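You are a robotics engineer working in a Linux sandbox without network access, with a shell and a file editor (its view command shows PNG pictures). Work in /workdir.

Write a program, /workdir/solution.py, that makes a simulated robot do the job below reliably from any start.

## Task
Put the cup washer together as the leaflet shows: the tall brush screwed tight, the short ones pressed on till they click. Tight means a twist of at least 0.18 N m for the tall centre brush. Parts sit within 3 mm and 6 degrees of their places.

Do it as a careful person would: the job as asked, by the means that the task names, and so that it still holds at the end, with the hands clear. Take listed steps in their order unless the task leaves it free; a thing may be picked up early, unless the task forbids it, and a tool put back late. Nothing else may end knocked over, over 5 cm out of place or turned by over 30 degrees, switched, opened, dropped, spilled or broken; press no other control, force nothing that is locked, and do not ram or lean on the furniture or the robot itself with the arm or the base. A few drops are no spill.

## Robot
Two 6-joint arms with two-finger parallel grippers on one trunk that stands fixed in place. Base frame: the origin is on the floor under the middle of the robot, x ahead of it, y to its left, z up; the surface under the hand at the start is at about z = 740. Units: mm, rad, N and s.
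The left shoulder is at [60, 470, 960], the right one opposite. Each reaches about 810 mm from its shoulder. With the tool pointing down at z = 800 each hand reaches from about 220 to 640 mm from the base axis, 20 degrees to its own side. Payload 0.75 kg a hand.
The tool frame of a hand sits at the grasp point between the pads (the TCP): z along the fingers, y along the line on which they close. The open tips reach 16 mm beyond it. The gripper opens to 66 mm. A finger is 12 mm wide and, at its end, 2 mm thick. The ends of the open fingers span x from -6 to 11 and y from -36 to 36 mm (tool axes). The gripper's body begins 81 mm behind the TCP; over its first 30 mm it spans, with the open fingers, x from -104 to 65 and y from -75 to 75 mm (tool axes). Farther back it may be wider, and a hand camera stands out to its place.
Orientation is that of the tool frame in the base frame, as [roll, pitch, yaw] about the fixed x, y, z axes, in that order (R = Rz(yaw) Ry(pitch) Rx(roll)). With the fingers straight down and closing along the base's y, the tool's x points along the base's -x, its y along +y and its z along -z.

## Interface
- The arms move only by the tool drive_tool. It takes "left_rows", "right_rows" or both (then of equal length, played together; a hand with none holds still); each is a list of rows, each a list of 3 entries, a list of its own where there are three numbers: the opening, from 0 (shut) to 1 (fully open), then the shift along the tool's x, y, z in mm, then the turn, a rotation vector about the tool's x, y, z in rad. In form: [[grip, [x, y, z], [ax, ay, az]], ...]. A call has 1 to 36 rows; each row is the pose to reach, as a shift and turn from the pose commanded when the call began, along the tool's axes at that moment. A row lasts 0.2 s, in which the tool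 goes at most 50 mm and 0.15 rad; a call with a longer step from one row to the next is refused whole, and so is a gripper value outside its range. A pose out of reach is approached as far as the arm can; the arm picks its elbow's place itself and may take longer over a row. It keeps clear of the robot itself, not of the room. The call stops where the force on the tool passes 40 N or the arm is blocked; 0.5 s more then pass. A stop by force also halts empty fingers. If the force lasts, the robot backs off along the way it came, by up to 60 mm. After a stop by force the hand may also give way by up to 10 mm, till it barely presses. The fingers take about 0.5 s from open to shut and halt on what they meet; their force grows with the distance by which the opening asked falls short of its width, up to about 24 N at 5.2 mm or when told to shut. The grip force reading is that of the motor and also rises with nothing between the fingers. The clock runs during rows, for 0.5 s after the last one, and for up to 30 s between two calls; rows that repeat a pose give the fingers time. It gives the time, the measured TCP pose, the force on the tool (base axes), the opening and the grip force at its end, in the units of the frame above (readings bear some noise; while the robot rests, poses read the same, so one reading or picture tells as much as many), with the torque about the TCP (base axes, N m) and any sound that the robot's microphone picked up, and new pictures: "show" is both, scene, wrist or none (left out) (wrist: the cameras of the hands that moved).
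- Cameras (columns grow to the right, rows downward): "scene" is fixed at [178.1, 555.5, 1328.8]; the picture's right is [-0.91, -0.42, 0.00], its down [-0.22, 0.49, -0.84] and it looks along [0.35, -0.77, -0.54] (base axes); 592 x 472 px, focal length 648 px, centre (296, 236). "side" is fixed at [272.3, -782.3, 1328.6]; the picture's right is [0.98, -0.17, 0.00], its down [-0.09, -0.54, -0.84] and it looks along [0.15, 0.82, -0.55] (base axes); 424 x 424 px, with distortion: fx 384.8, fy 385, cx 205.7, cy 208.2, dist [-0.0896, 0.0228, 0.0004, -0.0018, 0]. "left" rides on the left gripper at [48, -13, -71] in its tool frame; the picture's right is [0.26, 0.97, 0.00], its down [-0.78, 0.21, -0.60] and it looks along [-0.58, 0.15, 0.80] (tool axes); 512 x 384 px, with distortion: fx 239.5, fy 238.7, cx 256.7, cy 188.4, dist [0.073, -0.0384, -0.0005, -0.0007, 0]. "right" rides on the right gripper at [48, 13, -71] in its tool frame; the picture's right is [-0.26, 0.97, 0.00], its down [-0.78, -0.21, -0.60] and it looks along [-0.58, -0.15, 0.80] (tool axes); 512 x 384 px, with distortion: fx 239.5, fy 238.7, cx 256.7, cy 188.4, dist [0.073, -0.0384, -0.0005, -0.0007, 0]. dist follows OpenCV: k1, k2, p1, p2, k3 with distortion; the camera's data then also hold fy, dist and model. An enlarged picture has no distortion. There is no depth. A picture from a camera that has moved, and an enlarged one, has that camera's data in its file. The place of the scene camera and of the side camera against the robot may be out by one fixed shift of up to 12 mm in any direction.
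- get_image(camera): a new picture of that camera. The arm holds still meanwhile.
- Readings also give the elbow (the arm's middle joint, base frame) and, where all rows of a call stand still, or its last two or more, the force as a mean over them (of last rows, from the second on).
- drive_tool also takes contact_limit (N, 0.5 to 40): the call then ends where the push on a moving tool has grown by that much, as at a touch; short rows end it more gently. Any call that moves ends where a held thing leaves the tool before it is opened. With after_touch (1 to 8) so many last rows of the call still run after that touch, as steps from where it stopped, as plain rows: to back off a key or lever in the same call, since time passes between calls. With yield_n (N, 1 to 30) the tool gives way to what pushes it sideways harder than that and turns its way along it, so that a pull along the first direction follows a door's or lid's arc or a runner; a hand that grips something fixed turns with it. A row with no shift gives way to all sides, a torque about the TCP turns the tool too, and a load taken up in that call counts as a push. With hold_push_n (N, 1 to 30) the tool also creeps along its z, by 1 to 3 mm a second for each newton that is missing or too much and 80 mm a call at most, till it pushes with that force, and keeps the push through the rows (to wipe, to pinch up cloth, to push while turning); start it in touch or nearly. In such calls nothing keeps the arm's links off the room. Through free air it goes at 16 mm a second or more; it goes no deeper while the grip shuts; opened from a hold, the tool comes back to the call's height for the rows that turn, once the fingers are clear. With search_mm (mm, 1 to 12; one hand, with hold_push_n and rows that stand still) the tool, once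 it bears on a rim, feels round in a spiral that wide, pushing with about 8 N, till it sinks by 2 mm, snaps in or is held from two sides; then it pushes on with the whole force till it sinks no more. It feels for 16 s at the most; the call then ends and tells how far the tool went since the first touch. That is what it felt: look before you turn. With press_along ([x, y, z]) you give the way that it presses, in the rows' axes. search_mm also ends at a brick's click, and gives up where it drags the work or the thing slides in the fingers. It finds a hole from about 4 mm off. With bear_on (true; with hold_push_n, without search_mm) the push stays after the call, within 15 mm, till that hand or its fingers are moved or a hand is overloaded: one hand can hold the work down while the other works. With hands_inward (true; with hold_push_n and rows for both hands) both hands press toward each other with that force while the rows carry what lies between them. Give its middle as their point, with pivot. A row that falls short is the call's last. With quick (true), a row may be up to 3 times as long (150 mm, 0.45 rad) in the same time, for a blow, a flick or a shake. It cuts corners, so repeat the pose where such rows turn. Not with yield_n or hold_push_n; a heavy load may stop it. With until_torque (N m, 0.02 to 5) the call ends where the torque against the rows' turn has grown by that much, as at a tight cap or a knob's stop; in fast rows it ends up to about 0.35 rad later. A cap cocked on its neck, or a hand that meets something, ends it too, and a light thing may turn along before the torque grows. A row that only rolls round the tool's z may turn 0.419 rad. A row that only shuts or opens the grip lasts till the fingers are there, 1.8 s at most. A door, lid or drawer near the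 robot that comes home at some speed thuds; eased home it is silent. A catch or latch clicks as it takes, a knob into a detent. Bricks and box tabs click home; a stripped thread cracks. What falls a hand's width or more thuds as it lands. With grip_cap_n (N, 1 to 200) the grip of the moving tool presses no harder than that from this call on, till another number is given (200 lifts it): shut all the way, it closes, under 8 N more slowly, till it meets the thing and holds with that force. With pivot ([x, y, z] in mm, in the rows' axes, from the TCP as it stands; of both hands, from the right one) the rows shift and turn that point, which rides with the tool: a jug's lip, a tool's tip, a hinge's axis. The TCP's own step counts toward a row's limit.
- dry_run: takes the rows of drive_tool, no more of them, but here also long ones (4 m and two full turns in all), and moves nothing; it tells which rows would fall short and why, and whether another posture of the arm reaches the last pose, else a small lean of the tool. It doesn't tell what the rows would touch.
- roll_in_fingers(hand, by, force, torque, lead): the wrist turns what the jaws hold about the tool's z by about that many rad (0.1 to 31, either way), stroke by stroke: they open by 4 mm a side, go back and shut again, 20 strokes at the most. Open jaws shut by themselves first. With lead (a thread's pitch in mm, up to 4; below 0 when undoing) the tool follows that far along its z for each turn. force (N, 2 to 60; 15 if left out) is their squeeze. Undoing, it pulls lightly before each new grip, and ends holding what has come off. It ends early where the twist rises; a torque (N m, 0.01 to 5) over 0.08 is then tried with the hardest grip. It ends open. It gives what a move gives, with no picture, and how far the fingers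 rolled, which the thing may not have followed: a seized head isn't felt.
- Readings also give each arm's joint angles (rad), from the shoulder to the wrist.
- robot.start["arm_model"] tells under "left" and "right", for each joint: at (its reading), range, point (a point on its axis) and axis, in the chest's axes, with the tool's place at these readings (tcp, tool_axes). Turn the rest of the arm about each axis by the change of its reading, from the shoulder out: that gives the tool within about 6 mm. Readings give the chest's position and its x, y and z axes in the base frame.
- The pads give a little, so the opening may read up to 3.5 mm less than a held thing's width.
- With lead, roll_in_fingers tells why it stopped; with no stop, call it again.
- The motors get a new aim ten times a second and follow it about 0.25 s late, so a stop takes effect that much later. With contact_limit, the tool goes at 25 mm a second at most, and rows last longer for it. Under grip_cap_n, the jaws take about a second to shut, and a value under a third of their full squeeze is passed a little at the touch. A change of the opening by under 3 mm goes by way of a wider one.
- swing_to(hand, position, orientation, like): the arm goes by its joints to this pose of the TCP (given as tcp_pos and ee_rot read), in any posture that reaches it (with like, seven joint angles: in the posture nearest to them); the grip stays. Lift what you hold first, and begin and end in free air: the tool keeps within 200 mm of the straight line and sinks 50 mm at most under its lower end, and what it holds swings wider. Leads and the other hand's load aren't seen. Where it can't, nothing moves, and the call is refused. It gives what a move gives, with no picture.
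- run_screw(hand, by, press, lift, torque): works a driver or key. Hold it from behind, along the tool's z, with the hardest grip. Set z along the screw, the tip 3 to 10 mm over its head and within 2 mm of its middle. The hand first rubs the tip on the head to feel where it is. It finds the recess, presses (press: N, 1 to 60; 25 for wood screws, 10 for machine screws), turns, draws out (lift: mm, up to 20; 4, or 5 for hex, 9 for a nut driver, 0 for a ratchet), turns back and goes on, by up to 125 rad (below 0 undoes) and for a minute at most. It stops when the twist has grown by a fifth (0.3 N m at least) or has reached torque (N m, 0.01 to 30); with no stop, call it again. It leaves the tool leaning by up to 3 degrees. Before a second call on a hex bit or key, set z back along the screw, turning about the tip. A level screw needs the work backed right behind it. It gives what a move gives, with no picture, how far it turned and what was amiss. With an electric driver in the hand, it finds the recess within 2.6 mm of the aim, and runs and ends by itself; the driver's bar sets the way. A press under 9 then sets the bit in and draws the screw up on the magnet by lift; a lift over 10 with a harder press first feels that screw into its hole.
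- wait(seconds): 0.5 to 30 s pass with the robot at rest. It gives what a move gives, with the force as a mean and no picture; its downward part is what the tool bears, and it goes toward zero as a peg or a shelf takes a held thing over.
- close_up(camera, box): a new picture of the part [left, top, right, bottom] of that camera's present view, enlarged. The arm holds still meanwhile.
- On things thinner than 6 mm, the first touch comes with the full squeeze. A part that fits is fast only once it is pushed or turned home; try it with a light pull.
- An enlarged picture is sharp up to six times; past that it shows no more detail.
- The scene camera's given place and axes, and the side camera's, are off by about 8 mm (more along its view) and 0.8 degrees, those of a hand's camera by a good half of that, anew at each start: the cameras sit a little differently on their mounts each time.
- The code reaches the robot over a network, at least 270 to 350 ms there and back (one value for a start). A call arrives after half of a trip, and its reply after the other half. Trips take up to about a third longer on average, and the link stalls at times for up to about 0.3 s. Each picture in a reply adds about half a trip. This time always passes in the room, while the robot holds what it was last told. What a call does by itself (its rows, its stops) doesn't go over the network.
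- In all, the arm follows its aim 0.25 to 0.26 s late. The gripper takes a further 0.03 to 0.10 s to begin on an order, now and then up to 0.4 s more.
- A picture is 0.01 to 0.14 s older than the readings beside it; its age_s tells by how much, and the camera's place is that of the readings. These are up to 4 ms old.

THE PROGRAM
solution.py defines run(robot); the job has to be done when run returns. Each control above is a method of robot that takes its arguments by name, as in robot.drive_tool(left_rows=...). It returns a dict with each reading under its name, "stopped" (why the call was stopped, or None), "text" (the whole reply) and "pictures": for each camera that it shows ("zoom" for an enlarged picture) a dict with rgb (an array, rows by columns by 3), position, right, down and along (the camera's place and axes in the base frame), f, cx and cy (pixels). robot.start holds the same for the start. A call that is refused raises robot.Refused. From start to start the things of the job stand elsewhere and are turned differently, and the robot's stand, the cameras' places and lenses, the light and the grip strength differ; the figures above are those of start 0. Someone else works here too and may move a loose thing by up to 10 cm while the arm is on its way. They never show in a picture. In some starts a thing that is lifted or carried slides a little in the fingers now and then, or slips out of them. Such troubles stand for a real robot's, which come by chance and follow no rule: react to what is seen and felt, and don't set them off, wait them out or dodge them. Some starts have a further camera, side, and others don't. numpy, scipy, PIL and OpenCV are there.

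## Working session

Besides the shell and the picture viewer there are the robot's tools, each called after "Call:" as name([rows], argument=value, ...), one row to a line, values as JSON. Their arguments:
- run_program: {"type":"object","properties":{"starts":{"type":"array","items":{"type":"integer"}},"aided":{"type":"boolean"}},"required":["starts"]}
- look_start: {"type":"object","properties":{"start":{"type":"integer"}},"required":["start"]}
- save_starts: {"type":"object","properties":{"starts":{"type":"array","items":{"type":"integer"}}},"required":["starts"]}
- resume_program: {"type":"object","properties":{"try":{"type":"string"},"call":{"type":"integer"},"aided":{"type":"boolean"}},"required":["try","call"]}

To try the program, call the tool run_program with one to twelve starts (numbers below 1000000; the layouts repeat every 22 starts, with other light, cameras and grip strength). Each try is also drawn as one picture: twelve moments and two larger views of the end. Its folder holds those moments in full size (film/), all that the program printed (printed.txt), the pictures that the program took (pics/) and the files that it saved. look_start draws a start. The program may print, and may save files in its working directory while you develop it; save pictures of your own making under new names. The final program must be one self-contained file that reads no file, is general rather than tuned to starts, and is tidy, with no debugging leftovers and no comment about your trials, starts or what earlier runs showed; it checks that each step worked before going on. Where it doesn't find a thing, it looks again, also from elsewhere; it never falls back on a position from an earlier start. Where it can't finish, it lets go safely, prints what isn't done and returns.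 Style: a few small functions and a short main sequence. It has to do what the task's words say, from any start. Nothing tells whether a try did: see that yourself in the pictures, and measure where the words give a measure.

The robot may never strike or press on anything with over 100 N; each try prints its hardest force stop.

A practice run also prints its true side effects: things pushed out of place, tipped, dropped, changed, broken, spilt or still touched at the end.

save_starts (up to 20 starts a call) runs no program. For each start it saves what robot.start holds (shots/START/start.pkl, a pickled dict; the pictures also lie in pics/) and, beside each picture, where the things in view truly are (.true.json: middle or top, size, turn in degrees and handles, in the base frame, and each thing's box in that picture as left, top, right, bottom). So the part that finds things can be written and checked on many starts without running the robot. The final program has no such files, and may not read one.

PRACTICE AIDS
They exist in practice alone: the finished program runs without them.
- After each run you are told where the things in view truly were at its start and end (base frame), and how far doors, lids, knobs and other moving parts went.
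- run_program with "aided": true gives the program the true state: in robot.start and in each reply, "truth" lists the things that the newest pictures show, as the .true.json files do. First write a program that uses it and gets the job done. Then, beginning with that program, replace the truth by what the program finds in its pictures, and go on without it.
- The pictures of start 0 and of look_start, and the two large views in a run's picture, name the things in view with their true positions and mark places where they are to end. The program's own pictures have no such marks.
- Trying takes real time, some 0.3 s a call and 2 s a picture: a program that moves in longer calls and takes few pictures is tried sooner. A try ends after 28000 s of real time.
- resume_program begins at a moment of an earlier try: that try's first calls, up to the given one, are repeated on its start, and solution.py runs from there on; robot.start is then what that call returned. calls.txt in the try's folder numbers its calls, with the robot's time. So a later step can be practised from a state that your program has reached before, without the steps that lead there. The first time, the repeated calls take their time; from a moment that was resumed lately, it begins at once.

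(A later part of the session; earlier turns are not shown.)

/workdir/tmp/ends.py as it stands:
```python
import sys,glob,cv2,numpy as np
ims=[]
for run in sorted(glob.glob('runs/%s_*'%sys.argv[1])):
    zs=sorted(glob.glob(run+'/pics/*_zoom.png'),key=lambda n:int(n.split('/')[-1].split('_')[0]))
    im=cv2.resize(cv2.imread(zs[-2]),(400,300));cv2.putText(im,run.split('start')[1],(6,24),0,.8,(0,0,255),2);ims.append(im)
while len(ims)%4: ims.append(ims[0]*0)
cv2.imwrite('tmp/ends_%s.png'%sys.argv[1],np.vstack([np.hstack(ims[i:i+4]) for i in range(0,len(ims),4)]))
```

Call:
run_program(starts=[1320,1322,1323,1325,1327,1328,1329,1331,1333,1336,1338,1341])

```text
start 1320: the program ran to its end; ended at 1339 s after 573 calls; force stops 0; side effects: none; picture: runs/036_start1320/film.png
truly, at the start (base frame, mm): cup washer foot middle [535.0, -115.0, 759.0], turned -90.0 degrees; splash pan middle [382.0, -254.0, 749.0], turned -83.0 degrees; tie ring middle [358.0, -65.0, 746.0], turned -45.0 degrees; tall centre brush middle [460.0, 60.0, 821.0], turned 90.0 degrees; short side brush middle [318.0, 60.0, 806.0], turned 90.0 degrees; short side brush middle [386.0, 60.0, 806.0], turned 90.0 degrees; short side brush middle [534.0, 60.0, 806.0], turned 90.0 degrees; short side brush middle [592.0, 105.0, 798.0], turned 3.0 degrees; noodle box middle [385.0, -400.0, 757.0], turned -2.0 degrees; mustard tub middle [535.0, -400.0, 760.0], turned -90.0 degrees; brush rack middle [460.0, 60.0, 750.0], turned -90.0 degrees; broth pack middle [365.0, -495.0, 772.0], turned -84.0 degrees; kimchi jar middle [500.0, -490.0, 770.0], turned -90.0 degrees; cup washer leaflet middle [745.0, -135.0, 873.0], turned -90.0 degrees
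truly, at the end (base frame, mm): cup washer foot middle [349.0, -67.0, 759.0], turned -92.0 degrees; splash pan middle [349.0, -68.0, 765.0], turned 178.0 degrees; tie ring middle [350.0, -67.0, 862.0], turned 178.0 degrees; tall centre brush middle [349.0, -67.0, 833.0], turned 43.0 degrees; short side brush middle [403.0, -69.0, 818.0], turned 21.0 degrees; short side brush middle [348.0, -121.0, 818.0], turned 88.0 degrees; short side brush middle [295.0, -66.0, 818.0], turned 110.0 degrees; short side brush middle [351.0, -13.0, 818.0], turned -45.0 degrees; broth pack middle [365.0, -495.0, 772.0], turned -84.0 degrees; noodle box middle [385.0, -400.0, 757.0], turned -2.0 degrees; kimchi jar middle [500.0, -490.0, 770.0], turned -90.0 degrees; brown carton left bottom flap middle [360.0, -640.0, 748.0], turned to 0.0 degrees (shut 90.0, open 0.0); mustard tub middle [535.0, -400.0, 760.0], turned -90.0 degrees; brown carton left wall middle [450.0, -640.0, 748.0], turned to 2.0 degrees (shut 90.0, open 0.0); brown carton front bottom flap middle [356.0, -675.0, 742.0], turned to 0.0 degrees (shut 90.0, open 0.0); brown carton middle [450.0, -675.0, 742.0], turned -90.0 degrees
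truly, parts that move: brown carton left bottom flap turns from 90 (shut) to 0 (open) degrees: 0 at the start, 0 to 0 on the way, 0 at the end; brown carton left wall turns from 90 (shut) to 0 (open) degrees: 2 at the start, 2 to 2 on the way, 2 at the end; brown carton front bottom flap turns from 90 (shut) to 0 (open) degrees: 0 at the start, 0 to 0 on the way, 0 at the end; brown carton left top flap turns from 90 (shut) to 0 (open) degrees: 0 at the start, 0 to 0 on the way, 0 at the end; brown carton front top flap turns from 90 (shut) to 0 (open) degrees: 0 at the start, 0 to 0 on the way, 0 at the end
The cup washer is put together.

start 1322: the program ran to its end; ended at 1313 s after 564 calls; force stops 0; side effects: none; picture: runs/036_start1322/film.png
truly, at the start (base frame, mm): cup washer foot middle [485.0, -15.0, 759.0], turned -90.0 degrees; splash pan middle [337.0, -162.0, 749.0], turned -87.0 degrees; tie ring middle [308.0, 35.0, 746.0], turned -45.0 degrees; tall centre brush middle [410.0, 160.0, 821.0], turned 90.0 degrees; short side brush middle [223.0, 168.0, 798.0], turned 101.0 degrees; short side brush middle [335.0, 205.0, 798.0], turned -97.0 degrees; short side brush middle [504.0, 200.0, 798.0], turned -123.0 degrees; short side brush middle [559.0, 113.0, 798.0], turned -93.0 degrees; brush rack middle [410.0, 160.0, 750.0], turned -90.0 degrees; noodle box middle [335.0, -300.0, 757.0], turned -2.0 degrees; mustard tub middle [485.0, -300.0, 760.0], turned -90.0 degrees; broth pack middle [315.0, -395.0, 772.0], turned -84.0 degrees
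truly, at the end (base frame, mm): cup washer foot middle [355.0, 33.0, 759.0], turned -91.0 degrees; splash pan middle [355.0, 32.0, 765.0], turned -91.0 degrees; tie ring middle [355.0, 34.0, 862.0], turned -92.0 degrees; tall centre brush middle [355.0, 33.0, 833.0], turned 68.0 degrees; short side brush middle [301.0, 34.0, 818.0], turned -81.0 degrees; short side brush middle [354.0, -21.0, 818.0], turned -121.0 degrees; short side brush middle [409.0, 32.0, 818.0], turned -79.0 degrees; short side brush middle [357.0, 87.0, 818.0], turned -141.0 degrees; broth pack middle [315.0, -395.0, 772.0], turned -84.0 degrees; brown carton left bottom flap middle [310.0, -540.0, 748.0], turned to 0.0 degrees (shut 90.0, open 0.0); brown carton left wall middle [400.0, -540.0, 748.0], turned to 2.0 degrees (shut 90.0, open 0.0); kimchi jar middle [450.0, -390.0, 770.0], turned -90.0 degrees; brown carton front bottom flap middle [306.0, -575.0, 742.0], turned to 0.0 degrees (shut 90.0, open 0.0); brown carton middle [400.0, -575.0, 742.0], turned -90.0 degrees; brown carton left top flap middle [490.0, -540.0, 748.0], turned to 0.0 degrees (shut 90.0, open 0.0); noodle box middle [335.0, -300.0, 757.0], turned -2.0 degrees
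truly, parts that move: brown carton left wall turns from 90 (shut) to 0 (open) degrees: 2 at the start, 2 to 2 on the way, 2 at the end; brown carton left bottom flap turns from 90 (shut) to 0 (open) degrees: 0 at the start, 0 to 0 on the way, 0 at the end; brown carton front bottom flap turns from 90 (shut) to 0 (open) degrees: 0 at the start, 0 to 0 on the way, 0 at the end; brown carton left top flap turns from 90 (shut) to 0 (open) degrees: 0 at the start, 0 to 0 on the way, 0 at the end; brown carton front top flap turns from 90 (shut) to 0 (open) degrees: 0 at the start, 0 to 0 on the way, 0 at the end
The cup washer is put together.

start 1323: the program ran to its end; ended at 1733 s after 744 calls; force stops 0; side effects: none; picture: runs/036_start1323/film.png
truly, at the start (base frame, mm): cup washer foot middle [535.0, -115.0, 759.0], turned -90.0 degrees; splash pan middle [363.0, -245.0, 749.0], turned -79.0 degrees; tie ring middle [358.0, -65.0, 746.0], turned -45.0 degrees; tall centre brush middle [460.0, 60.0, 821.0], turned 90.0 degrees; short side brush middle [288.0, 106.0, 798.0], turned -157.0 degrees; short side brush middle [386.0, 60.0, 806.0], turned 90.0 degrees; short side brush middle [537.0, 40.0, 806.0], turned -122.0 degrees; short side brush middle [592.0, 105.0, 798.0], turned -23.0 degrees; noodle box middle [385.0, -400.0, 757.0], turned -2.0 degrees; brush rack middle [460.0, 60.0, 750.0], turned -90.0 degrees; mustard tub middle [535.0, -400.0, 760.0], turned -90.0 degrees; broth pack middle [365.0, -495.0, 772.0], turned -84.0 degrees
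truly, at the end (base frame, mm): cup washer foot middle [345.0, -65.0, 759.0], turned -91.0 degrees; splash pan middle [345.0, -65.0, 765.0], turned 179.0 degrees; tie ring middle [345.0, -64.0, 862.0], turned 89.0 degrees; tall centre brush middle [345.0, -65.0, 833.0], turned 46.0 degrees; short side brush middle [343.0, -119.0, 818.0], turned 156.0 degrees; short side brush middle [399.0, -67.0, 818.0], turned 21.0 degrees; short side brush middle [291.0, -64.0, 818.0], turned -78.0 degrees; short side brush middle [346.0, -11.0, 818.0], turned -70.0 degrees; broth pack middle [365.0, -495.0, 772.0], turned -84.0 degrees; noodle box middle [385.0, -400.0, 757.0], turned -2.0 degrees; kimchi jar middle [500.0, -490.0, 770.0], turned -90.0 degrees; brown carton left bottom flap middle [360.0, -640.0, 748.0], turned to 0.0 degrees (shut 90.0, open 0.0); mustard tub middle [535.0, -400.0, 760.0], turned -90.0 degrees; brown carton left wall middle [450.0, -640.0, 748.0], turned to 2.0 degrees (shut 90.0, open 0.0); brown carton front bottom flap middle [356.0, -675.0, 742.0], turned to 0.0 degrees (shut 90.0, open 0.0); brown carton middle [450.0, -675.0, 742.0], turned -90.0 degrees
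truly, parts that move: brown carton left bottom flap turns from 90 (shut) to 0 (open) degrees: 0 at the start, 0 to 0 on the way, 0 at the end; brown carton left wall turns from 90 (shut) to 0 (open) degrees: 2 at the start, 2 to 2 on the way, 2 at the end; brown carton front bottom flap turns from 90 (shut) to 0 (open) degrees: 0 at the start, 0 to 0 on the way, 0 at the end; brown carton left top flap turns from 90 (shut) to 0 (open) degrees: 0 at the start, 0 to 0 on the way, 0 at the end; brown carton front top flap turns from 90 (shut) to 0 (open) degrees: 0 at the start, 0 to 0 on the way, 0 at the end
Mishap: the foot is not where it should be
The cup washer is put together.

start 1325: the program ran to its end; ended at 1599 s after 655 calls; force stops 0; side effects: none; picture: runs/036_start1325/film.png
truly, at the start (base frame, mm): cup washer foot middle [535.0, 35.0, 759.0], turned -90.0 degrees; splash pan middle [363.0, -96.0, 749.0], turned -77.0 degrees; tie ring middle [358.0, 85.0, 746.0], turned -45.0 degrees; tall centre brush middle [460.0, 210.0, 821.0], turned 90.0 degrees; short side brush middle [278.0, 232.0, 798.0], turned 132.0 degrees; short side brush middle [386.0, 210.0, 806.0], turned 90.0 degrees; short side brush middle [529.0, 185.0, 806.0], turned -66.0 degrees; short side brush middle [609.0, 184.0, 806.0], turned 65.0 degrees; noodle box middle [385.0, -250.0, 757.0], turned -2.0 degrees; broth pack middle [365.0, -345.0, 772.0], turned -84.0 degrees; brush rack middle [460.0, 210.0, 750.0], turned -90.0 degrees; mustard tub middle [535.0, -250.0, 760.0], turned -90.0 degrees; kimchi jar middle [500.0, -340.0, 770.0], turned -90.0 degrees; cup washer leaflet middle [745.0, 15.0, 873.0], turned -90.0 degrees
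truly, at the end (base frame, mm): cup washer foot middle [393.0, 67.0, 759.0], turned -98.0 degrees; splash pan middle [393.0, 67.0, 765.0], turned 172.0 degrees; tie ring middle [394.0, 68.0, 862.0], turned -8.0 degrees; tall centre brush middle [393.0, 67.0, 833.0], turned 36.0 degrees; short side brush middle [400.0, 121.0, 818.0], turned 34.0 degrees; short side brush middle [447.0, 60.0, 818.0], turned 104.0 degrees; short side brush middle [386.0, 14.0, 818.0], turned -97.0 degrees; short side brush middle [340.0, 75.0, 818.0], turned 79.0 degrees; brown carton left bottom flap middle [360.0, -490.0, 748.0], turned to 0.0 degrees (shut 90.0, open 0.0); brown carton front bottom flap middle [356.0, -525.0, 742.0], turned to 0.0 degrees (shut 90.0, open 0.0); broth pack middle [365.0, -345.0, 772.0], turned -84.0 degrees; brown carton left wall middle [450.0, -490.0, 748.0], turned to 2.0 degrees (shut 90.0, open 0.0); brown carton middle [450.0, -525.0, 742.0], turned -90.0 degrees; kimchi jar middle [500.0, -340.0, 770.0], turned -90.0 degrees; brown carton left top flap middle [540.0, -490.0, 748.0], turned to 0.0 degrees (shut 90.0, open 0.0); brown carton back bottom flap middle [356.0, -675.0, 751.0], turned to 0.0 degrees (shut 90.0, open 0.0)
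truly, parts that move: brown carton left bottom flap turns from 90 (shut) to 0 (open) degrees: 0 at the start, 0 to 0 on the way, 0 at the end; brown carton front bottom flap turns from 90 (shut) to 0 (open) degrees: 0 at the start, 0 to 0 on the way, 0 at the end; brown carton left wall turns from 90 (shut) to 0 (open) degrees: 2 at the start, 2 to 2 on the way, 2 at the end; brown carton left top flap turns from 90 (shut) to 0 (open) degrees: 0 at the start, 0 to 0 on the way, 0 at the end; brown carton back bottom flap turns from 90 (shut) to 0 (open) degrees: 0 at the start, 0 to 0 on the way, 0 at the end; brown carton front top flap turns from 90 (shut) to 0 (open) degrees: 0 at the start, 0 to 0 on the way, 0 at the end; brown carton back top flap turns from 90 (shut) to 0 (open) degrees: 0 at the start, 0 to 0 on the way, 0 at the end
Mishap: the foot is not where it should be
The cup washer is put together.

start 1327: the program ran to its end; ended at 1597 s after 683 calls; force stops 0; side effects: none; picture: runs/036_start1327/film.png
truly, at the start (base frame, mm): cup washer foot middle [485.0, -65.0, 759.0], turned -90.0 degrees; splash pan middle [326.0, -200.0, 749.0], turned -70.0 degrees; tie ring middle [308.0, -15.0, 746.0], turned -45.0 degrees; tall centre brush middle [410.0, 110.0, 821.0], turned 90.0 degrees; short side brush middle [276.0, 136.0, 806.0], turned 27.0 degrees; short side brush middle [336.0, 110.0, 806.0], turned 90.0 degrees; short side brush middle [484.0, 127.0, 806.0], turned -21.0 degrees; short side brush middle [573.0, 26.0, 760.0], turned -165.0 degrees; brush rack middle [410.0, 110.0, 750.0], turned -90.0 degrees; noodle box middle [335.0, -350.0, 757.0], turned -2.0 degrees
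truly, at the end (base frame, mm): cup washer foot middle [297.0, -14.0, 759.0], turned -92.0 degrees; splash pan middle [296.0, -13.0, 765.0], turned 179.0 degrees; tie ring middle [296.0, -15.0, 862.0], turned 89.0 degrees; tall centre brush middle [297.0, -14.0, 833.0], turned 33.0 degrees; short side brush middle [351.0, -15.0, 818.0], turned 74.0 degrees; short side brush middle [243.0, -12.0, 818.0], turned 127.0 degrees; short side brush middle [295.0, -68.0, 818.0], turned -38.0 degrees; short side brush middle [298.0, 40.0, 818.0], turned -102.0 degrees; broth pack middle [315.0, -445.0, 772.0], turned -84.0 degrees; kimchi jar middle [450.0, -440.0, 770.0], turned -90.0 degrees; brown carton left bottom flap middle [310.0, -590.0, 748.0], turned to 0.0 degrees (shut 90.0, open 0.0); brown carton left wall middle [400.0, -590.0, 748.0], turned to 2.0 degrees (shut 90.0, open 0.0); noodle box middle [335.0, -350.0, 757.0], turned -2.0 degrees; brown carton front bottom flap middle [306.0, -625.0, 742.0], turned to 0.0 degrees (shut 90.0, open 0.0); brown carton middle [400.0, -625.0, 742.0], turned -90.0 degrees; brown carton left top flap middle [490.0, -590.0, 748.0], turned to 0.0 degrees (shut 90.0, open 0.0)
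truly, parts that move: brown carton left wall turns from 90 (shut) to 0 (open) degrees: 2 at the start, 2 to 2 on the way, 2 at the end; brown carton left bottom flap turns from 90 (shut) to 0 (open) degrees: 0 at the start, 0 to 0 on the way, 0 at the end; brown carton front bottom flap turns from 90 (shut) to 0 (open) degrees: 0 at the start, 0 to 0 on the way, 0 at the end; brown carton left top flap turns from 90 (shut) to 0 (open) degrees: 0 at the start, 0 to 0 on the way, 0 at the end
The cup washer is put together.

start 1328: the program ran to its end; ended at 1604 s after 682 calls; force stops 0; side effects: none; picture: runs/036_start1328/film.png
truly, at the start (base frame, mm): cup washer foot middle [541.0, -41.0, 759.0], turned -94.0 degrees; splash pan middle [366.0, -202.0, 749.0], turned -75.0 degrees; tie ring middle [358.0, -15.0, 746.0], turned -45.0 degrees; tall centre brush middle [460.0, 110.0, 821.0], turned 90.0 degrees; short side brush middle [279.0, 130.0, 798.0], turned -131.0 degrees; short side brush middle [386.0, 110.0, 806.0], turned 90.0 degrees; short side brush middle [534.0, 110.0, 806.0], turned 90.0 degrees; short side brush middle [600.0, 153.0, 798.0], turned 79.0 degrees; brush rack middle [460.0, 110.0, 750.0], turned -90.0 degrees; noodle box middle [385.0, -350.0, 757.0], turned -2.0 degrees; mustard tub middle [535.0, -350.0, 760.0], turned -90.0 degrees; broth pack middle [365.0, -445.0, 772.0], turned -84.0 degrees; kimchi jar middle [500.0, -440.0, 770.0], turned -90.0 degrees; cup washer leaflet middle [745.0, -85.0, 873.0], turned -90.0 degrees
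truly, at the end (base frame, mm): cup washer foot middle [348.0, -17.0, 759.0], turned -97.0 degrees; splash pan middle [348.0, -17.0, 765.0], turned -97.0 degrees; tie ring middle [348.0, -17.0, 862.0], turned -7.0 degrees; tall centre brush middle [348.0, -17.0, 833.0], turned 28.0 degrees; short side brush middle [295.0, -10.0, 818.0], turned -138.0 degrees; short side brush middle [342.0, -70.0, 818.0], turned 33.0 degrees; short side brush middle [402.0, -23.0, 818.0], turned 99.0 degrees; short side brush middle [355.0, 37.0, 818.0], turned 27.0 degrees; broth pack middle [365.0, -445.0, 772.0], turned -84.0 degrees; kimchi jar middle [500.0, -440.0, 770.0], turned -90.0 degrees; brown carton left bottom flap middle [360.0, -590.0, 748.0], turned to 0.0 degrees (shut 90.0, open 0.0); noodle box middle [385.0, -350.0, 757.0], turned -2.0 degrees; brown carton left wall middle [450.0, -590.0, 748.0], turned to 2.0 degrees (shut 90.0, open 0.0); brown carton front bottom flap middle [356.0, -625.0, 742.0], turned to 0.0 degrees (shut 90.0, open 0.0); brown carton middle [450.0, -625.0, 742.0], turned -90.0 degrees; brown carton left top flap middle [540.0, -590.0, 748.0], turned to 0.0 degrees (shut 90.0, open 0.0)
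truly, parts that move: brown carton left bottom flap turns from 90 (shut) to 0 (open) degrees: 0 at the start, 0 to 0 on the way, 0 at the end; brown carton left wall turns from 90 (shut) to 0 (open) degrees: 2 at the start, 2 to 2 on the way, 2 at the end; brown carton front bottom flap turns from 90 (shut) to 0 (open) degrees: 0 at the start, 0 to 0 on the way, 0 at the end; brown carton left top flap turns from 90 (shut) to 0 (open) degrees: 0 at the start, 0 to 0 on the way, 0 at the end; brown carton front top flap turns from 90 (shut) to 0 (open) degrees: 0 at the start, 0 to 0 on the way, 0 at the end
Mishap: stopped in row 12 (left hand): the held thing left the tool; the commanded pose is now the measured one
The cup washer is put together.

start 1329: the program ran to its end; ended at 1408 s after 608 calls; force stops 0; side effects: none; picture: runs/036_start1329/film.png
truly, at the start (base frame, mm): cup washer foot middle [526.0, -33.0, 759.0], turned -92.0 degrees; splash pan middle [375.0, -140.0, 749.0], turned -78.0 degrees; tie ring middle [348.0, 40.0, 746.0], turned -1.0 degrees; tall centre brush middle [499.0, 172.0, 821.0], turned 94.0 degrees; short side brush middle [292.0, 200.0, 798.0], turned -67.0 degrees; short side brush middle [401.0, 180.0, 806.0], turned -41.0 degrees; short side brush middle [515.0, 94.0, 798.0], turned 173.0 degrees; short side brush middle [713.0, 179.0, 798.0], turned 48.0 degrees; brush rack middle [460.0, 160.0, 750.0], turned -90.0 degrees; noodle box middle [385.0, -300.0, 757.0], turned -2.0 degrees
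truly, at the end (base frame, mm): cup washer foot middle [384.0, 36.0, 759.0], turned -94.0 degrees; splash pan middle [384.0, 36.0, 765.0], turned 176.0 degrees; tie ring middle [384.0, 37.0, 862.0], turned -4.0 degrees; tall centre brush middle [384.0, 36.0, 833.0], turned 45.0 degrees; short side brush middle [380.0, -18.0, 818.0], turned 36.0 degrees; short side brush middle [438.0, 33.0, 818.0], turned -22.0 degrees; short side brush middle [330.0, 40.0, 818.0], turned 164.0 degrees; short side brush middle [388.0, 90.0, 818.0], turned -47.0 degrees; broth pack middle [365.0, -395.0, 772.0], turned -84.0 degrees; brown carton left bottom flap middle [360.0, -540.0, 748.0], turned to 0.0 degrees (shut 90.0, open 0.0); brown carton left wall middle [450.0, -540.0, 748.0], turned to 2.0 degrees (shut 90.0, open 0.0); brown carton front bottom flap middle [356.0, -575.0, 742.0], turned to 0.0 degrees (shut 90.0, open 0.0); kimchi jar middle [500.0, -390.0, 770.0], turned -90.0 degrees; brown carton middle [450.0, -575.0, 742.0], turned -90.0 degrees; noodle box middle [385.0, -300.0, 757.0], turned -2.0 degrees; brown carton left top flap middle [540.0, -540.0, 748.0], turned to 0.0 degrees (shut 90.0, open 0.0)
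truly, parts that move: brown carton left bottom flap turns from 90 (shut) to 0 (open) degrees: 0 at the start, 0 to 0 on the way, 0 at the end; brown carton left wall turns from 90 (shut) to 0 (open) degrees: 2 at the start, 2 to 2 on the way, 2 at the end; brown carton front bottom flap turns from 90 (shut) to 0 (open) degrees: 0 at the start, 0 to 0 on the way, 0 at the end; brown carton left top flap turns from 90 (shut) to 0 (open) degrees: 0 at the start, 0 to 0 on the way, 0 at the end; brown carton front top flap turns from 90 (shut) to 0 (open) degrees: 0 at the start, 0 to 0 on the way, 0 at the end
The cup washer is put together.

start 1331: the program ran to its end; ended at 1444 s after 634 calls; force stops 0; side effects: none; picture: runs/036_start1331/film.png
truly, at the start (base frame, mm): cup washer foot middle [535.0, -115.0, 759.0], turned -90.0 degrees; splash pan middle [383.0, -250.0, 749.0], turned -77.0 degrees; tie ring middle [358.0, -65.0, 746.0], turned -45.0 degrees; tall centre brush middle [460.0, 60.0, 821.0], turned 90.0 degrees; short side brush middle [293.0, 105.0, 798.0], turned 158.0 degrees; short side brush middle [386.0, 60.0, 806.0], turned 90.0 degrees; short side brush middle [544.0, -21.0, 772.0], turned 36.0 degrees; short side brush middle [613.0, 74.0, 806.0], turned 75.0 degrees; brush rack middle [460.0, 60.0, 750.0], turned -90.0 degrees; noodle box middle [385.0, -400.0, 757.0], turned -2.0 degrees; mustard tub middle [535.0, -400.0, 760.0], turned -90.0 degrees; broth pack middle [365.0, -495.0, 772.0], turned -84.0 degrees; kimchi jar middle [500.0, -490.0, 770.0], turned -90.0 degrees; cup washer leaflet middle [745.0, -135.0, 873.0], turned -90.0 degrees
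truly, at the end (base frame, mm): cup washer foot middle [346.0, -65.0, 759.0], turned -92.0 degrees; splash pan middle [346.0, -66.0, 765.0], turned 177.0 degrees; tie ring middle [347.0, -66.0, 862.0], turned -92.0 degrees; tall centre brush middle [346.0, -65.0, 833.0], turned 44.0 degrees; short side brush middle [292.0, -63.0, 818.0], turned 132.0 degrees; short side brush middle [344.0, -119.0, 818.0], turned 87.0 degrees; short side brush middle [400.0, -67.0, 818.0], turned 148.0 degrees; short side brush middle [349.0, -11.0, 818.0], turned 27.0 degrees; broth pack middle [365.0, -495.0, 772.0], turned -84.0 degrees; noodle box middle [385.0, -400.0, 757.0], turned -2.0 degrees; kimchi jar middle [500.0, -490.0, 770.0], turned -90.0 degrees; brown carton left bottom flap middle [360.0, -640.0, 748.0], turned to 0.0 degrees (shut 90.0, open 0.0); mustard tub middle [535.0, -400.0, 760.0], turned -90.0 degrees; brown carton left wall middle [450.0, -640.0, 748.0], turned to 2.0 degrees (shut 90.0, open 0.0); brown carton front bottom flap middle [356.0, -675.0, 742.0], turned to 0.0 degrees (shut 90.0, open 0.0); brown carton middle [450.0, -675.0, 742.0], turned -90.0 degrees
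truly, parts that move: brown carton left bottom flap turns from 90 (shut) to 0 (open) degrees: 0 at the start, 0 to 0 on the way, 0 at the end; brown carton left wall turns from 90 (shut) to 0 (open) degrees: 2 at the start, 2 to 2 on the way, 2 at the end; brown carton left top flap turns from 90 (shut) to 0 (open) degrees: 0 at the start, 0 to 0 on the way, 0 at the end; brown carton front bottom flap turns from 90 (shut) to 0 (open) degrees: 0 at the start, 0 to 0 on the way, 0 at the end; brown carton front top flap turns from 90 (shut) to 0 (open) degrees: 0 at the start, 0 to 0 on the way, 0 at the end
The cup washer is put together.

start 1333: the program ran to its end; ended at 1324 s after 570 calls; force stops 0; side effects: none; picture: runs/036_start1333/film.png
truly, at the start (base frame, mm): cup washer foot middle [472.0, -93.0, 759.0], turned -80.0 degrees; splash pan middle [325.0, -190.0, 749.0], turned -78.0 degrees; tie ring middle [273.0, 14.0, 746.0], turned -91.0 degrees; tall centre brush middle [398.0, 127.0, 821.0], turned 89.0 degrees; short side brush middle [275.0, 152.0, 806.0], turned -57.0 degrees; short side brush middle [324.0, 128.0, 806.0], turned 89.0 degrees; short side brush middle [542.0, 60.0, 798.0], turned 130.0 degrees; short side brush middle [540.0, 125.0, 806.0], turned 89.0 degrees; brush rack middle [398.0, 127.0, 750.0], turned -91.0 degrees; noodle box middle [335.0, -350.0, 757.0], turned -2.0 degrees; mustard tub middle [485.0, -350.0, 760.0], turned -90.0 degrees; cup washer leaflet middle [690.0, -113.0, 873.0], turned -90.0 degrees; broth pack middle [315.0, -445.0, 772.0], turned -84.0 degrees; kimchi jar middle [450.0, -440.0, 770.0], turned -90.0 degrees
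truly, at the end (base frame, mm): cup washer foot middle [324.0, 5.0, 759.0], turned -76.0 degrees; splash pan middle [324.0, 6.0, 765.0], turned -76.0 degrees; tie ring middle [324.0, 4.0, 862.0], turned 104.0 degrees; tall centre brush middle [324.0, 5.0, 833.0], turned 47.0 degrees; short side brush middle [376.0, 18.0, 818.0], turned 25.0 degrees; short side brush middle [337.0, -47.0, 818.0], turned 58.0 degrees; short side brush middle [311.0, 58.0, 818.0], turned 121.0 degrees; short side brush middle [271.0, -8.0, 818.0], turned 148.0 degrees; broth pack middle [315.0, -445.0, 772.0], turned -84.0 degrees; kimchi jar middle [450.0, -440.0, 770.0], turned -90.0 degrees; brown carton left wall middle [400.0, -590.0, 748.0], turned to 2.0 degrees (shut 90.0, open 0.0); brown carton left bottom flap middle [310.0, -590.0, 748.0], turned to 0.0 degrees (shut 90.0, open 0.0); noodle box middle [335.0, -350.0, 757.0], turned -2.0 degrees; brown carton middle [400.0, -625.0, 742.0], turned -90.0 degrees; brown carton front bottom flap middle [306.0, -625.0, 742.0], turned to 0.0 degrees (shut 90.0, open 0.0); brown carton left top flap middle [490.0, -590.0, 748.0], turned to 0.0 degrees (shut 90.0, open 0.0)
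truly, parts that move: brown carton left wall turns from 90 (shut) to 0 (open) degrees: 2 at the start, 2 to 2 on the way, 2 at the end; brown carton left bottom flap turns from 90 (shut) to 0 (open) degrees: 0 at the start, 0 to 0 on the way, 0 at the end; brown carton front bottom flap turns from 90 (shut) to 0 (open) degrees: 0 at the start, 0 to 0 on the way, 0 at the end; brown carton left top flap turns from 90 (shut) to 0 (open) degrees: 0 at the start, 0 to 0 on the way, 0 at the end; brown carton front top flap turns from 90 (shut) to 0 (open) degrees: 0 at the start, 0 to 0 on the way, 0 at the end
The cup washer is put together.

start 1336: the program ran to its end; ended at 1313 s after 576 calls; force stops 0; side effects: none; picture: runs/036_start1336/film.png
truly, at the start (base frame, mm): cup washer foot middle [547.0, 26.0, 759.0], turned -90.0 degrees; splash pan middle [446.0, -162.0, 749.0], turned -77.0 degrees; tie ring middle [358.0, 35.0, 746.0], turned -45.0 degrees; tall centre brush middle [460.0, 160.0, 821.0], turned 90.0 degrees; short side brush middle [288.0, 209.0, 798.0], turned 91.0 degrees; short side brush middle [386.0, 203.0, 798.0], turned 124.0 degrees; short side brush middle [534.0, 160.0, 806.0], turned 90.0 degrees; short side brush middle [605.0, 200.0, 798.0], turned 27.0 degrees; noodle box middle [385.0, -300.0, 757.0], turned -2.0 degrees; brush rack middle [460.0, 160.0, 750.0], turned -90.0 degrees; mustard tub middle [535.0, -300.0, 760.0], turned -90.0 degrees; broth pack middle [365.0, -395.0, 772.0], turned -84.0 degrees; kimchi jar middle [500.0, -390.0, 770.0], turned -90.0 degrees; cup washer leaflet middle [745.0, -35.0, 873.0], turned -90.0 degrees
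truly, at the end (base frame, mm): cup washer foot middle [354.0, 35.0, 759.0], turned -99.0 degrees; splash pan middle [354.0, 35.0, 765.0], turned -99.0 degrees; tie ring middle [355.0, 36.0, 862.0], turned -9.0 degrees; tall centre brush middle [354.0, 35.0, 833.0], turned 59.0 degrees; short side brush middle [301.0, 44.0, 818.0], turned 104.0 degrees; short side brush middle [346.0, -18.0, 818.0], turned 70.0 degrees; short side brush middle [408.0, 27.0, 818.0], turned 103.0 degrees; short side brush middle [363.0, 88.0, 818.0], turned -24.0 degrees; broth pack middle [365.0, -395.0, 772.0], turned -84.0 degrees; brown carton left bottom flap middle [360.0, -540.0, 748.0], turned to 0.0 degrees (shut 90.0, open 0.0); brown carton left wall middle [450.0, -540.0, 748.0], turned to 2.0 degrees (shut 90.0, open 0.0); brown carton front bottom flap middle [356.0, -575.0, 742.0], turned to 0.0 degrees (shut 90.0, open 0.0); kimchi jar middle [500.0, -390.0, 770.0], turned -90.0 degrees; brown carton middle [450.0, -575.0, 742.0], turned -90.0 degrees; noodle box middle [385.0, -300.0, 757.0], turned -2.0 degrees; brown carton left top flap middle [540.0, -540.0, 748.0], turned to 0.0 degrees (shut 90.0, open 0.0)
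truly, parts that move: brown carton left bottom flap turns from 90 (shut) to 0 (open) degrees: 0 at the start, 0 to 0 on the way, 0 at the end; brown carton left wall turns from 90 (shut) to 0 (open) degrees: 2 at the start, 2 to 2 on the way, 2 at the end; brown carton front bottom flap turns from 90 (shut) to 0 (open) degrees: 0 at the start, 0 to 0 on the way, 0 at the end; brown carton left top flap turns from 90 (shut) to 0 (open) degrees: 0 at the start, 0 to 0 on the way, 0 at the end; brown carton front top flap turns from 90 (shut) to 0 (open) degrees: 0 at the start, 0 to 0 on the way, 0 at the end
The cup washer is put together.

start 1338: the program ran to its end; ended at 1333 s after 580 calls; force stops 0; side effects: none; picture: runs/036_start1338/film.png
truly, at the start (base frame, mm): cup washer foot middle [585.0, 35.0, 759.0], turned -90.0 degrees; splash pan middle [425.0, -90.0, 749.0], turned -78.0 degrees; tie ring middle [408.0, 85.0, 746.0], turned -45.0 degrees; tall centre brush middle [510.0, 210.0, 821.0], turned 90.0 degrees; short side brush middle [343.0, 257.0, 798.0], turned 43.0 degrees; short side brush middle [436.0, 210.0, 806.0], turned 90.0 degrees; short side brush middle [576.0, 236.0, 806.0], turned 175.0 degrees; short side brush middle [664.0, 225.0, 806.0], turned 89.0 degrees; brush rack middle [510.0, 210.0, 750.0], turned -90.0 degrees; noodle box middle [435.0, -250.0, 757.0], turned -2.0 degrees; broth pack middle [415.0, -345.0, 772.0], turned -84.0 degrees; mustard tub middle [585.0, -250.0, 760.0], turned -90.0 degrees
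truly, at the end (base frame, mm): cup washer foot middle [419.0, 79.0, 759.0], turned -97.0 degrees; splash pan middle [419.0, 79.0, 765.0], turned -96.0 degrees; tie ring middle [419.0, 80.0, 862.0], turned -7.0 degrees; tall centre brush middle [419.0, 79.0, 833.0], turned 25.0 degrees; short side brush middle [426.0, 133.0, 818.0], turned 13.0 degrees; short side brush middle [473.0, 72.0, 818.0], turned 128.0 degrees; short side brush middle [413.0, 25.0, 818.0], turned 99.0 degrees; short side brush middle [365.0, 85.0, 818.0], turned 58.0 degrees; brown carton left bottom flap middle [410.0, -490.0, 748.0], turned to 0.0 degrees (shut 90.0, open 0.0); brown carton front bottom flap middle [406.0, -525.0, 742.0], turned to 0.0 degrees (shut 90.0, open 0.0); broth pack middle [415.0, -345.0, 772.0], turned -84.0 degrees; brown carton left wall middle [500.0, -490.0, 748.0], turned to 2.0 degrees (shut 90.0, open 0.0); brown carton back bottom flap middle [406.0, -675.0, 751.0], turned to 0.0 degrees (shut 90.0, open 0.0); kimchi jar middle [550.0, -340.0, 770.0], turned -90.0 degrees; brown carton back wall middle [500.0, -675.0, 751.0], turned to 178.0 degrees (shut 90.0, open 0.0); brown carton left top flap middle [590.0, -490.0, 748.0], turned to 0.0 degrees (shut 90.0, open 0.0)
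truly, parts that move: brown carton left bottom flap turns from 90 (shut) to 0 (open) degrees: 0 at the start, 0 to 0 on the way, 0 at the end; brown carton front bottom flap turns from 90 (shut) to 0 (open) degrees: 0 at the start, 0 to 0 on the way, 0 at the end; brown carton left wall turns from 90 (shut) to 0 (open) degrees: 2 at the start, 2 to 2 on the way, 2 at the end; brown carton back bottom flap turns from 90 (shut) to 0 (open) degrees: 0 at the start, 0 to 0 on the way, 0 at the end; brown carton left top flap turns from 90 (shut) to 0 (open) degrees: 0 at the start, 0 to 0 on the way, 0 at the end; brown carton back wall turns from 90 (shut) to 0 (open) degrees: 178 at the start, 178 to 178 on the way, 178 at the end; brown carton front top flap turns from 90 (shut) to 0 (open) degrees: 0 at the start, 0 to 0 on the way, 0 at the end
The cup washer is put together.

start 1341: the program ran to its end; ended at 1377 s after 587 calls; force stops 0; side effects: none; picture: runs/036_start1341/film.png
truly, at the start (base frame, mm): cup washer foot middle [535.0, -15.0, 759.0], turned -90.0 degrees; splash pan middle [384.0, -152.0, 749.0], turned -90.0 degrees; tie ring middle [358.0, 35.0, 746.0], turned -45.0 degrees; tall centre brush middle [415.0, 170.0, 821.0], turned -84.0 degrees; short side brush middle [321.0, 206.0, 798.0], turned 67.0 degrees; short side brush middle [548.0, -186.0, 798.0], turned -137.0 degrees; short side brush middle [568.0, 205.0, 798.0], turned -11.0 degrees; short side brush middle [605.0, 114.0, 798.0], turned 44.0 degrees; brush rack middle [460.0, 160.0, 750.0], turned -90.0 degrees; noodle box middle [385.0, -300.0, 757.0], turned -2.0 degrees; mustard tub middle [535.0, -300.0, 760.0], turned -90.0 degrees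; broth pack middle [365.0, -395.0, 772.0], turned -84.0 degrees; cup washer leaflet middle [745.0, -35.0, 873.0], turned -90.0 degrees
truly, at the end (base frame, mm): cup washer foot middle [347.0, 38.0, 759.0], turned -91.0 degrees; splash pan middle [347.0, 38.0, 765.0], turned 179.0 degrees; tie ring middle [347.0, 38.0, 862.0], turned -91.0 degrees; tall centre brush middle [347.0, 38.0, 833.0], turned 86.0 degrees; short side brush middle [346.0, -16.0, 818.0], turned -30.0 degrees; short side brush middle [347.0, 92.0, 818.0], turned -92.0 degrees; short side brush middle [401.0, 37.0, 818.0], turned 56.0 degrees; short side brush middle [293.0, 38.0, 818.0], turned 35.0 degrees; broth pack middle [365.0, -395.0, 772.0], turned -84.0 degrees; brown carton left bottom flap middle [360.0, -540.0, 748.0], turned to 0.0 degrees (shut 90.0, open 0.0); brown carton front bottom flap middle [356.0, -575.0, 742.0], turned to 0.0 degrees (shut 90.0, open 0.0); brown carton left wall middle [450.0, -540.0, 748.0], turned to 2.0 degrees (shut 90.0, open 0.0); kimchi jar middle [500.0, -390.0, 770.0], turned -90.0 degrees; brown carton middle [450.0, -575.0, 742.0], turned -90.0 degrees; noodle box middle [385.0, -300.0, 757.0], turned -2.0 degrees; brown carton left top flap middle [540.0, -540.0, 748.0], turned to 0.0 degrees (shut 90.0, open 0.0)
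truly, parts that move: brown carton left bottom flap turns from 90 (shut) to 0 (open) degrees: 0 at the start, 0 to 0 on the way, 0 at the end; brown carton left wall turns from 90 (shut) to 0 (open) degrees: 2 at the start, 2 to 2 on the way, 2 at the end; brown carton left top flap turns from 90 (shut) to 0 (open) degrees: 0 at the start, 0 to 0 on the way, 0 at the end; brown carton front top flap turns from 90 (shut) to 0 (open) degrees: 0 at the start, 0 to 0 on the way, 0 at the end; brown carton front bottom flap turns from 90 (shut) to 0 (open) degrees: 0 at the start, 0 to 0 on the way, 0 at the end
The cup washer is put together.
```

```bash
cd /workdir; python tmp/ends.py 036; python tmp/slip.py 036_start1328 036_start1323 036_start1325; cat tmp/slip.py
```

```text
036_start1328 re-survey at call 246 593.8 s d d d d d d c d c d d d d d d d d d d d d d d d s
036_start1323 re-survey at call 236 569.7 s d d d d c d d d d d d d d d d d d d d d d d d d s
036_start1325 re-survey at call 145 393.5 s d d d d d c d d c d d c d d d d c d d d d d d d s
import sys,glob,cv2,numpy as np
rows=[]
for run in sys.argv[1:]:
    calls=[l.split() for l in open('runs/'+run+'/calls.txt') if l[0].isdigit()]
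    zs=sorted(glob.glob('runs/'+run+'/pics/*_zoom.png'),key=lambda n:int(n.split('/')[-1].split('_')[0]))
    sw=[int(c[0]) for c in calls if c[3]=='swing_to'][4::2]
    for n in sw:
        k=sum(c[3]=='close_up' for c in calls[:n])
        print(run,'re-survey at call',n,calls[n-1][1],'s',' '.join(c[3][0] for c in calls[n-25:n]))
        ims=[cv2.resize(cv2.imread(zs[j]),(320,240)) for j in (k-1,k,k+2,k+5,k+8)]
        cv2.putText(ims[0],'%s #%d'%(run[-3:],n),(6,24),0,.7,(0,0,255),2);rows.append(np.hstack(ims))
cv2.imwrite('tmp/slip.png',np.vstack(rows))
```

View /workdir/tmp/ends_036.png

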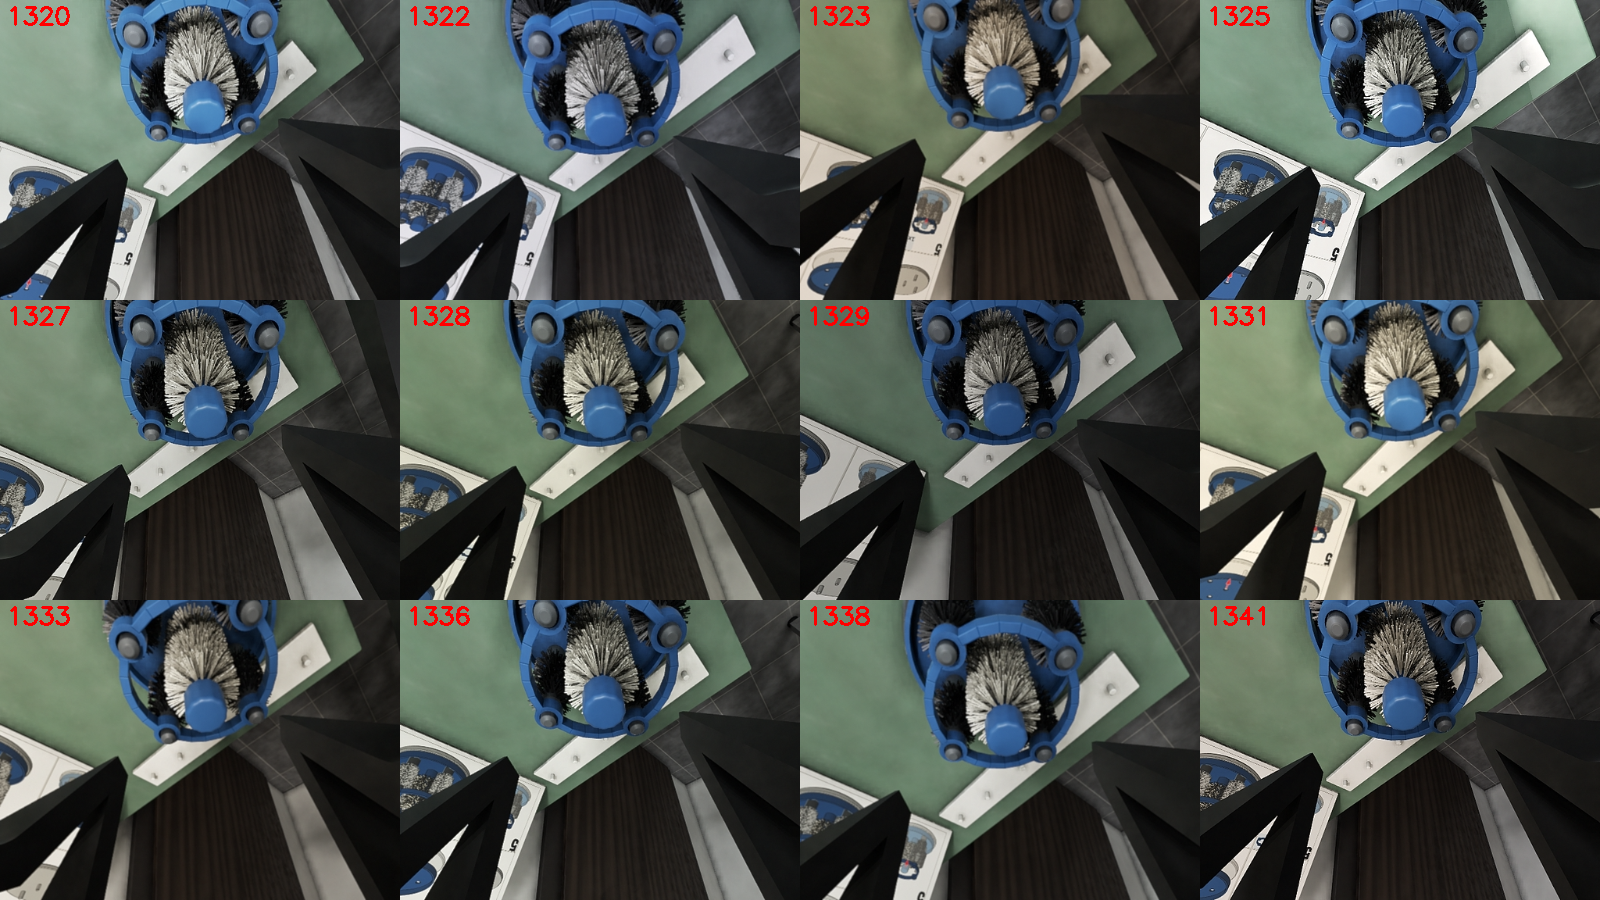

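View /workdir/tmp/slip.png

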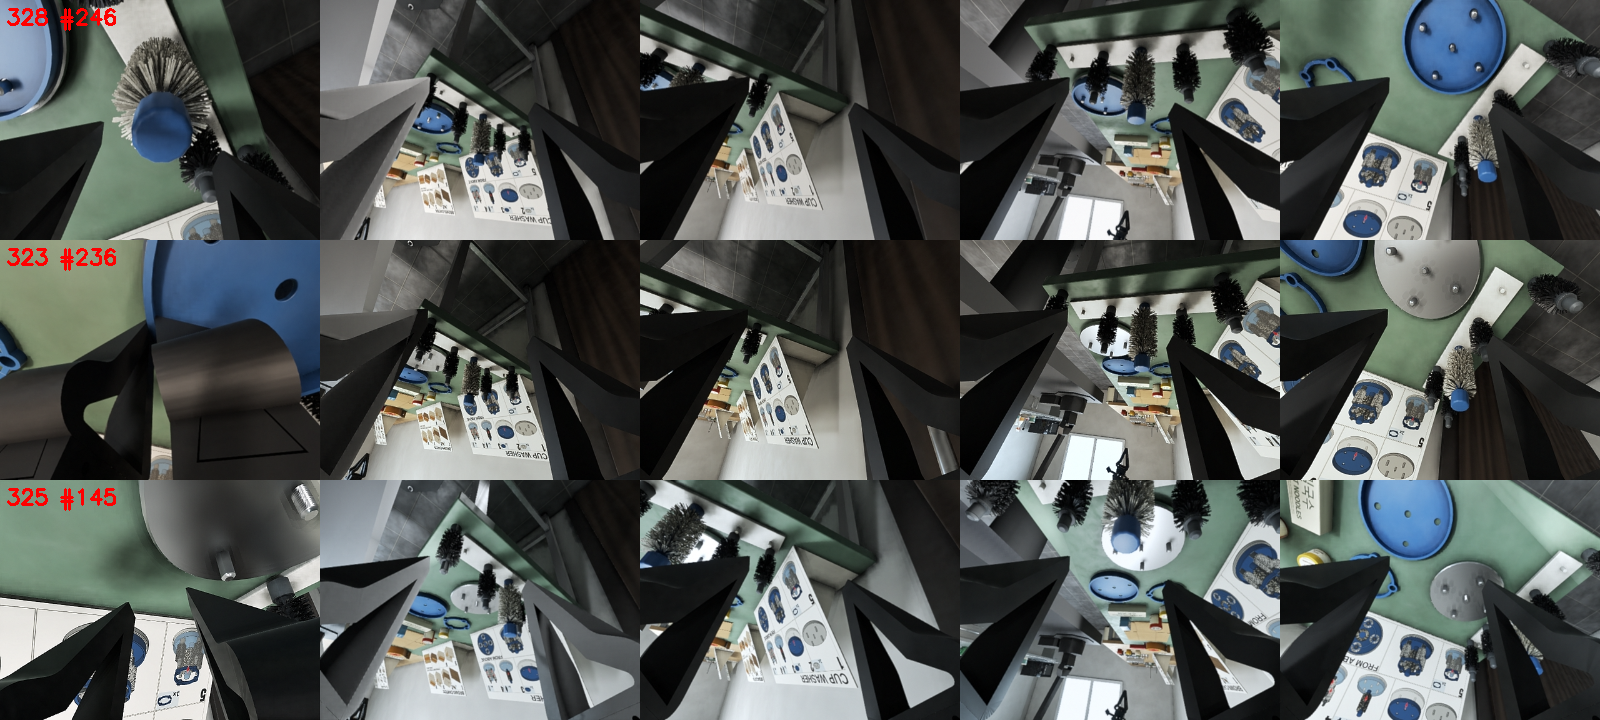

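```bash
cd /workdir && cat dev/off3.py; ls tmp/b*.py; cat tmp/b1.py 2>/dev/null | head -40; ls shots | tr '\n' ' '; grep close_up runs/036_start1323/calls.txt | awk '$1>170 && $1<400{printf "%s ",$1}'
```

```text
# offline views of an UNAIDED run, rebuilt from pics/*.json
exec(open('/workdir/dev/off2.py').read())
import json,glob
def campose(j): return pose(j['position'],Rotation.from_matrix(np.array([j['right'],j['down'],j['along']]).T).as_matrix())
def mounts():
    f='/workdir/tmp/mounts.pkl'
    if not os.path.exists(f):
        R=spy.Replay('/workdir/runs/022_start235');M={'left':[],'right':[]};A={n:Arm(R,n) for n in M}
        for name,kw,r in R.calls:
            if name!='close_up': last=r;continue
            a=A[kw['camera']];a.reply=last
            M[a.name].append(twist(inv(a.mount)@inv(a.reading())@campose(json.load(open(r['pictures']['zoom']['file'][:-3]+'json')))))
        for n in M: print(n,np.median(M[n],0),np.std(M[n],0))
        pickle.dump({n:A[n].mount@nudge(np.median(M[n],0)) for n in M},open(f,'wb'))
    return pickle.load(open(f,'rb'))
class Pics:
    Refused=KeyError
    def __init__(s,run):
        s.run=run;n=run.split('start')[1];s.start=pickle.load(open('/workdir/shots/%s/start.pkl'%(n if os.path.exists('/workdir/shots/'+n) else 882),'rb'));s.M=mounts()
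        calls=[int(l.split()[0]) for l in open(run+'/calls.txt') if 'close_up' in l]
        s.files=dict(zip(calls,sorted(glob.glob(run+'/pics/*_zoom.png'),key=lambda n:int(n.split('/')[-1].split('_')[0]))))
        s.arms=[Arm(s,n) for n in('left','right')]
    def close_up(s,**k): return {'pictures':{'zoom':s.p}}
    def view(s,call,k,width=66):
        j=json.load(open(s.files[call][:-3]+'json'));s.p=dict(j,rgb=cv2.imread(s.files[call])[...,::-1]);a=s.arms[k]
        T=campose(j)@inv(s.M[a.name]);a.reply={a.name+'_tcp_pos':T[:3,3],a.name+'_ee_rot':Rotation.from_matrix(T[:3,:3]).as_euler('xyz'),a.name+'_width':width}
        v=View(a);v.n=call;return v
    def survey(s,lo): return [s.view(c,i//16) for i,c in enumerate([c for c in s.files if c>lo][:32])]
    def first(s):
        V=s.survey(0);f='/workdir/tmp/cal_%s.pkl'%s.run.split('/')[-1]
        if not os.path.exists(f):
            calibrate(s.arms,V);pickle.dump(([a.x for a in s.arms],[v.x for v in V]),open(f,'wb'))
        A,B=pickle.load(open(f,'rb'))
        for a,x in zip(s.arms,A): a.x=x
        for v,x in zip(V,B): v.x=x;v.place();v.edges={}
        return V
tmp/b1.py
tmp/b2.py
tmp/b3.py
tmp/b4.py
tmp/b5.py
tmp/b6.py
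tmp/b7.py
tmp/b8.py
tmp/b9.py
exec(open('/workdir/dev/off3.py').read())
np.set_printoptions(precision=1,suppress=True)
P=Pics('/workdir/runs/033_start883');V=P.first()
c=Cell(P);c.arms=P.arms
cs=[n for n in P.files if 100<n<220];print(cs)
W=[P.view(n,1) for n in cs[-6:-3]]
foot=Part('foot',pose([345,-66,740.])@spin(np.radians(-91)));fit(W,[foot],[],(10,6,4,2,1.2));print(foot.middle,support(W,foot))
v=P.view(cs[-1],1,2.2);h=P.arms[1].hand();print(h.round(2))
pan=Part('pan',raised(foot.T,58),IN_HAND[0]);fit([v],[pan],[foot],(6,4,2,1.2));print(pan.middle,support([v],pan))
foot.put(foot.T,SETTLED);fit([v],[foot],[pan],(6,4,2,1.2));print(foot.middle,support([v],foot),foot in v.edges and v.edges[foot].sought,len(visible_edges(v,foot,[foot,pan],True)[0]))
0 1 10 11 12 13 14 15 16 17 18 19 2 3 4 443 448 449 451 5 6 7 8 882 883 893 9 180 183 186 191 193 203 206 216 240 243 246 248 250 252 255 258 260 262 265 267 270 273 275 277 285 288 290 292 294 296 299 303 305 307 310 312 315 318 320 322 324 327 330 334 337 340 345 347 355 358 379 382 385 392 394 
```

Call:
save_starts(starts=[1323,1325])

```text
shots/1323: start.pkl, pics/000_scene.true.json, pics/000_right.true.json, pics/000_left.true.json, pics/000_side.true.json
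shots/1325: start.pkl, pics/000_scene.true.json, pics/000_right.true.json, pics/000_left.true.json, pics/000_side.true.json
```

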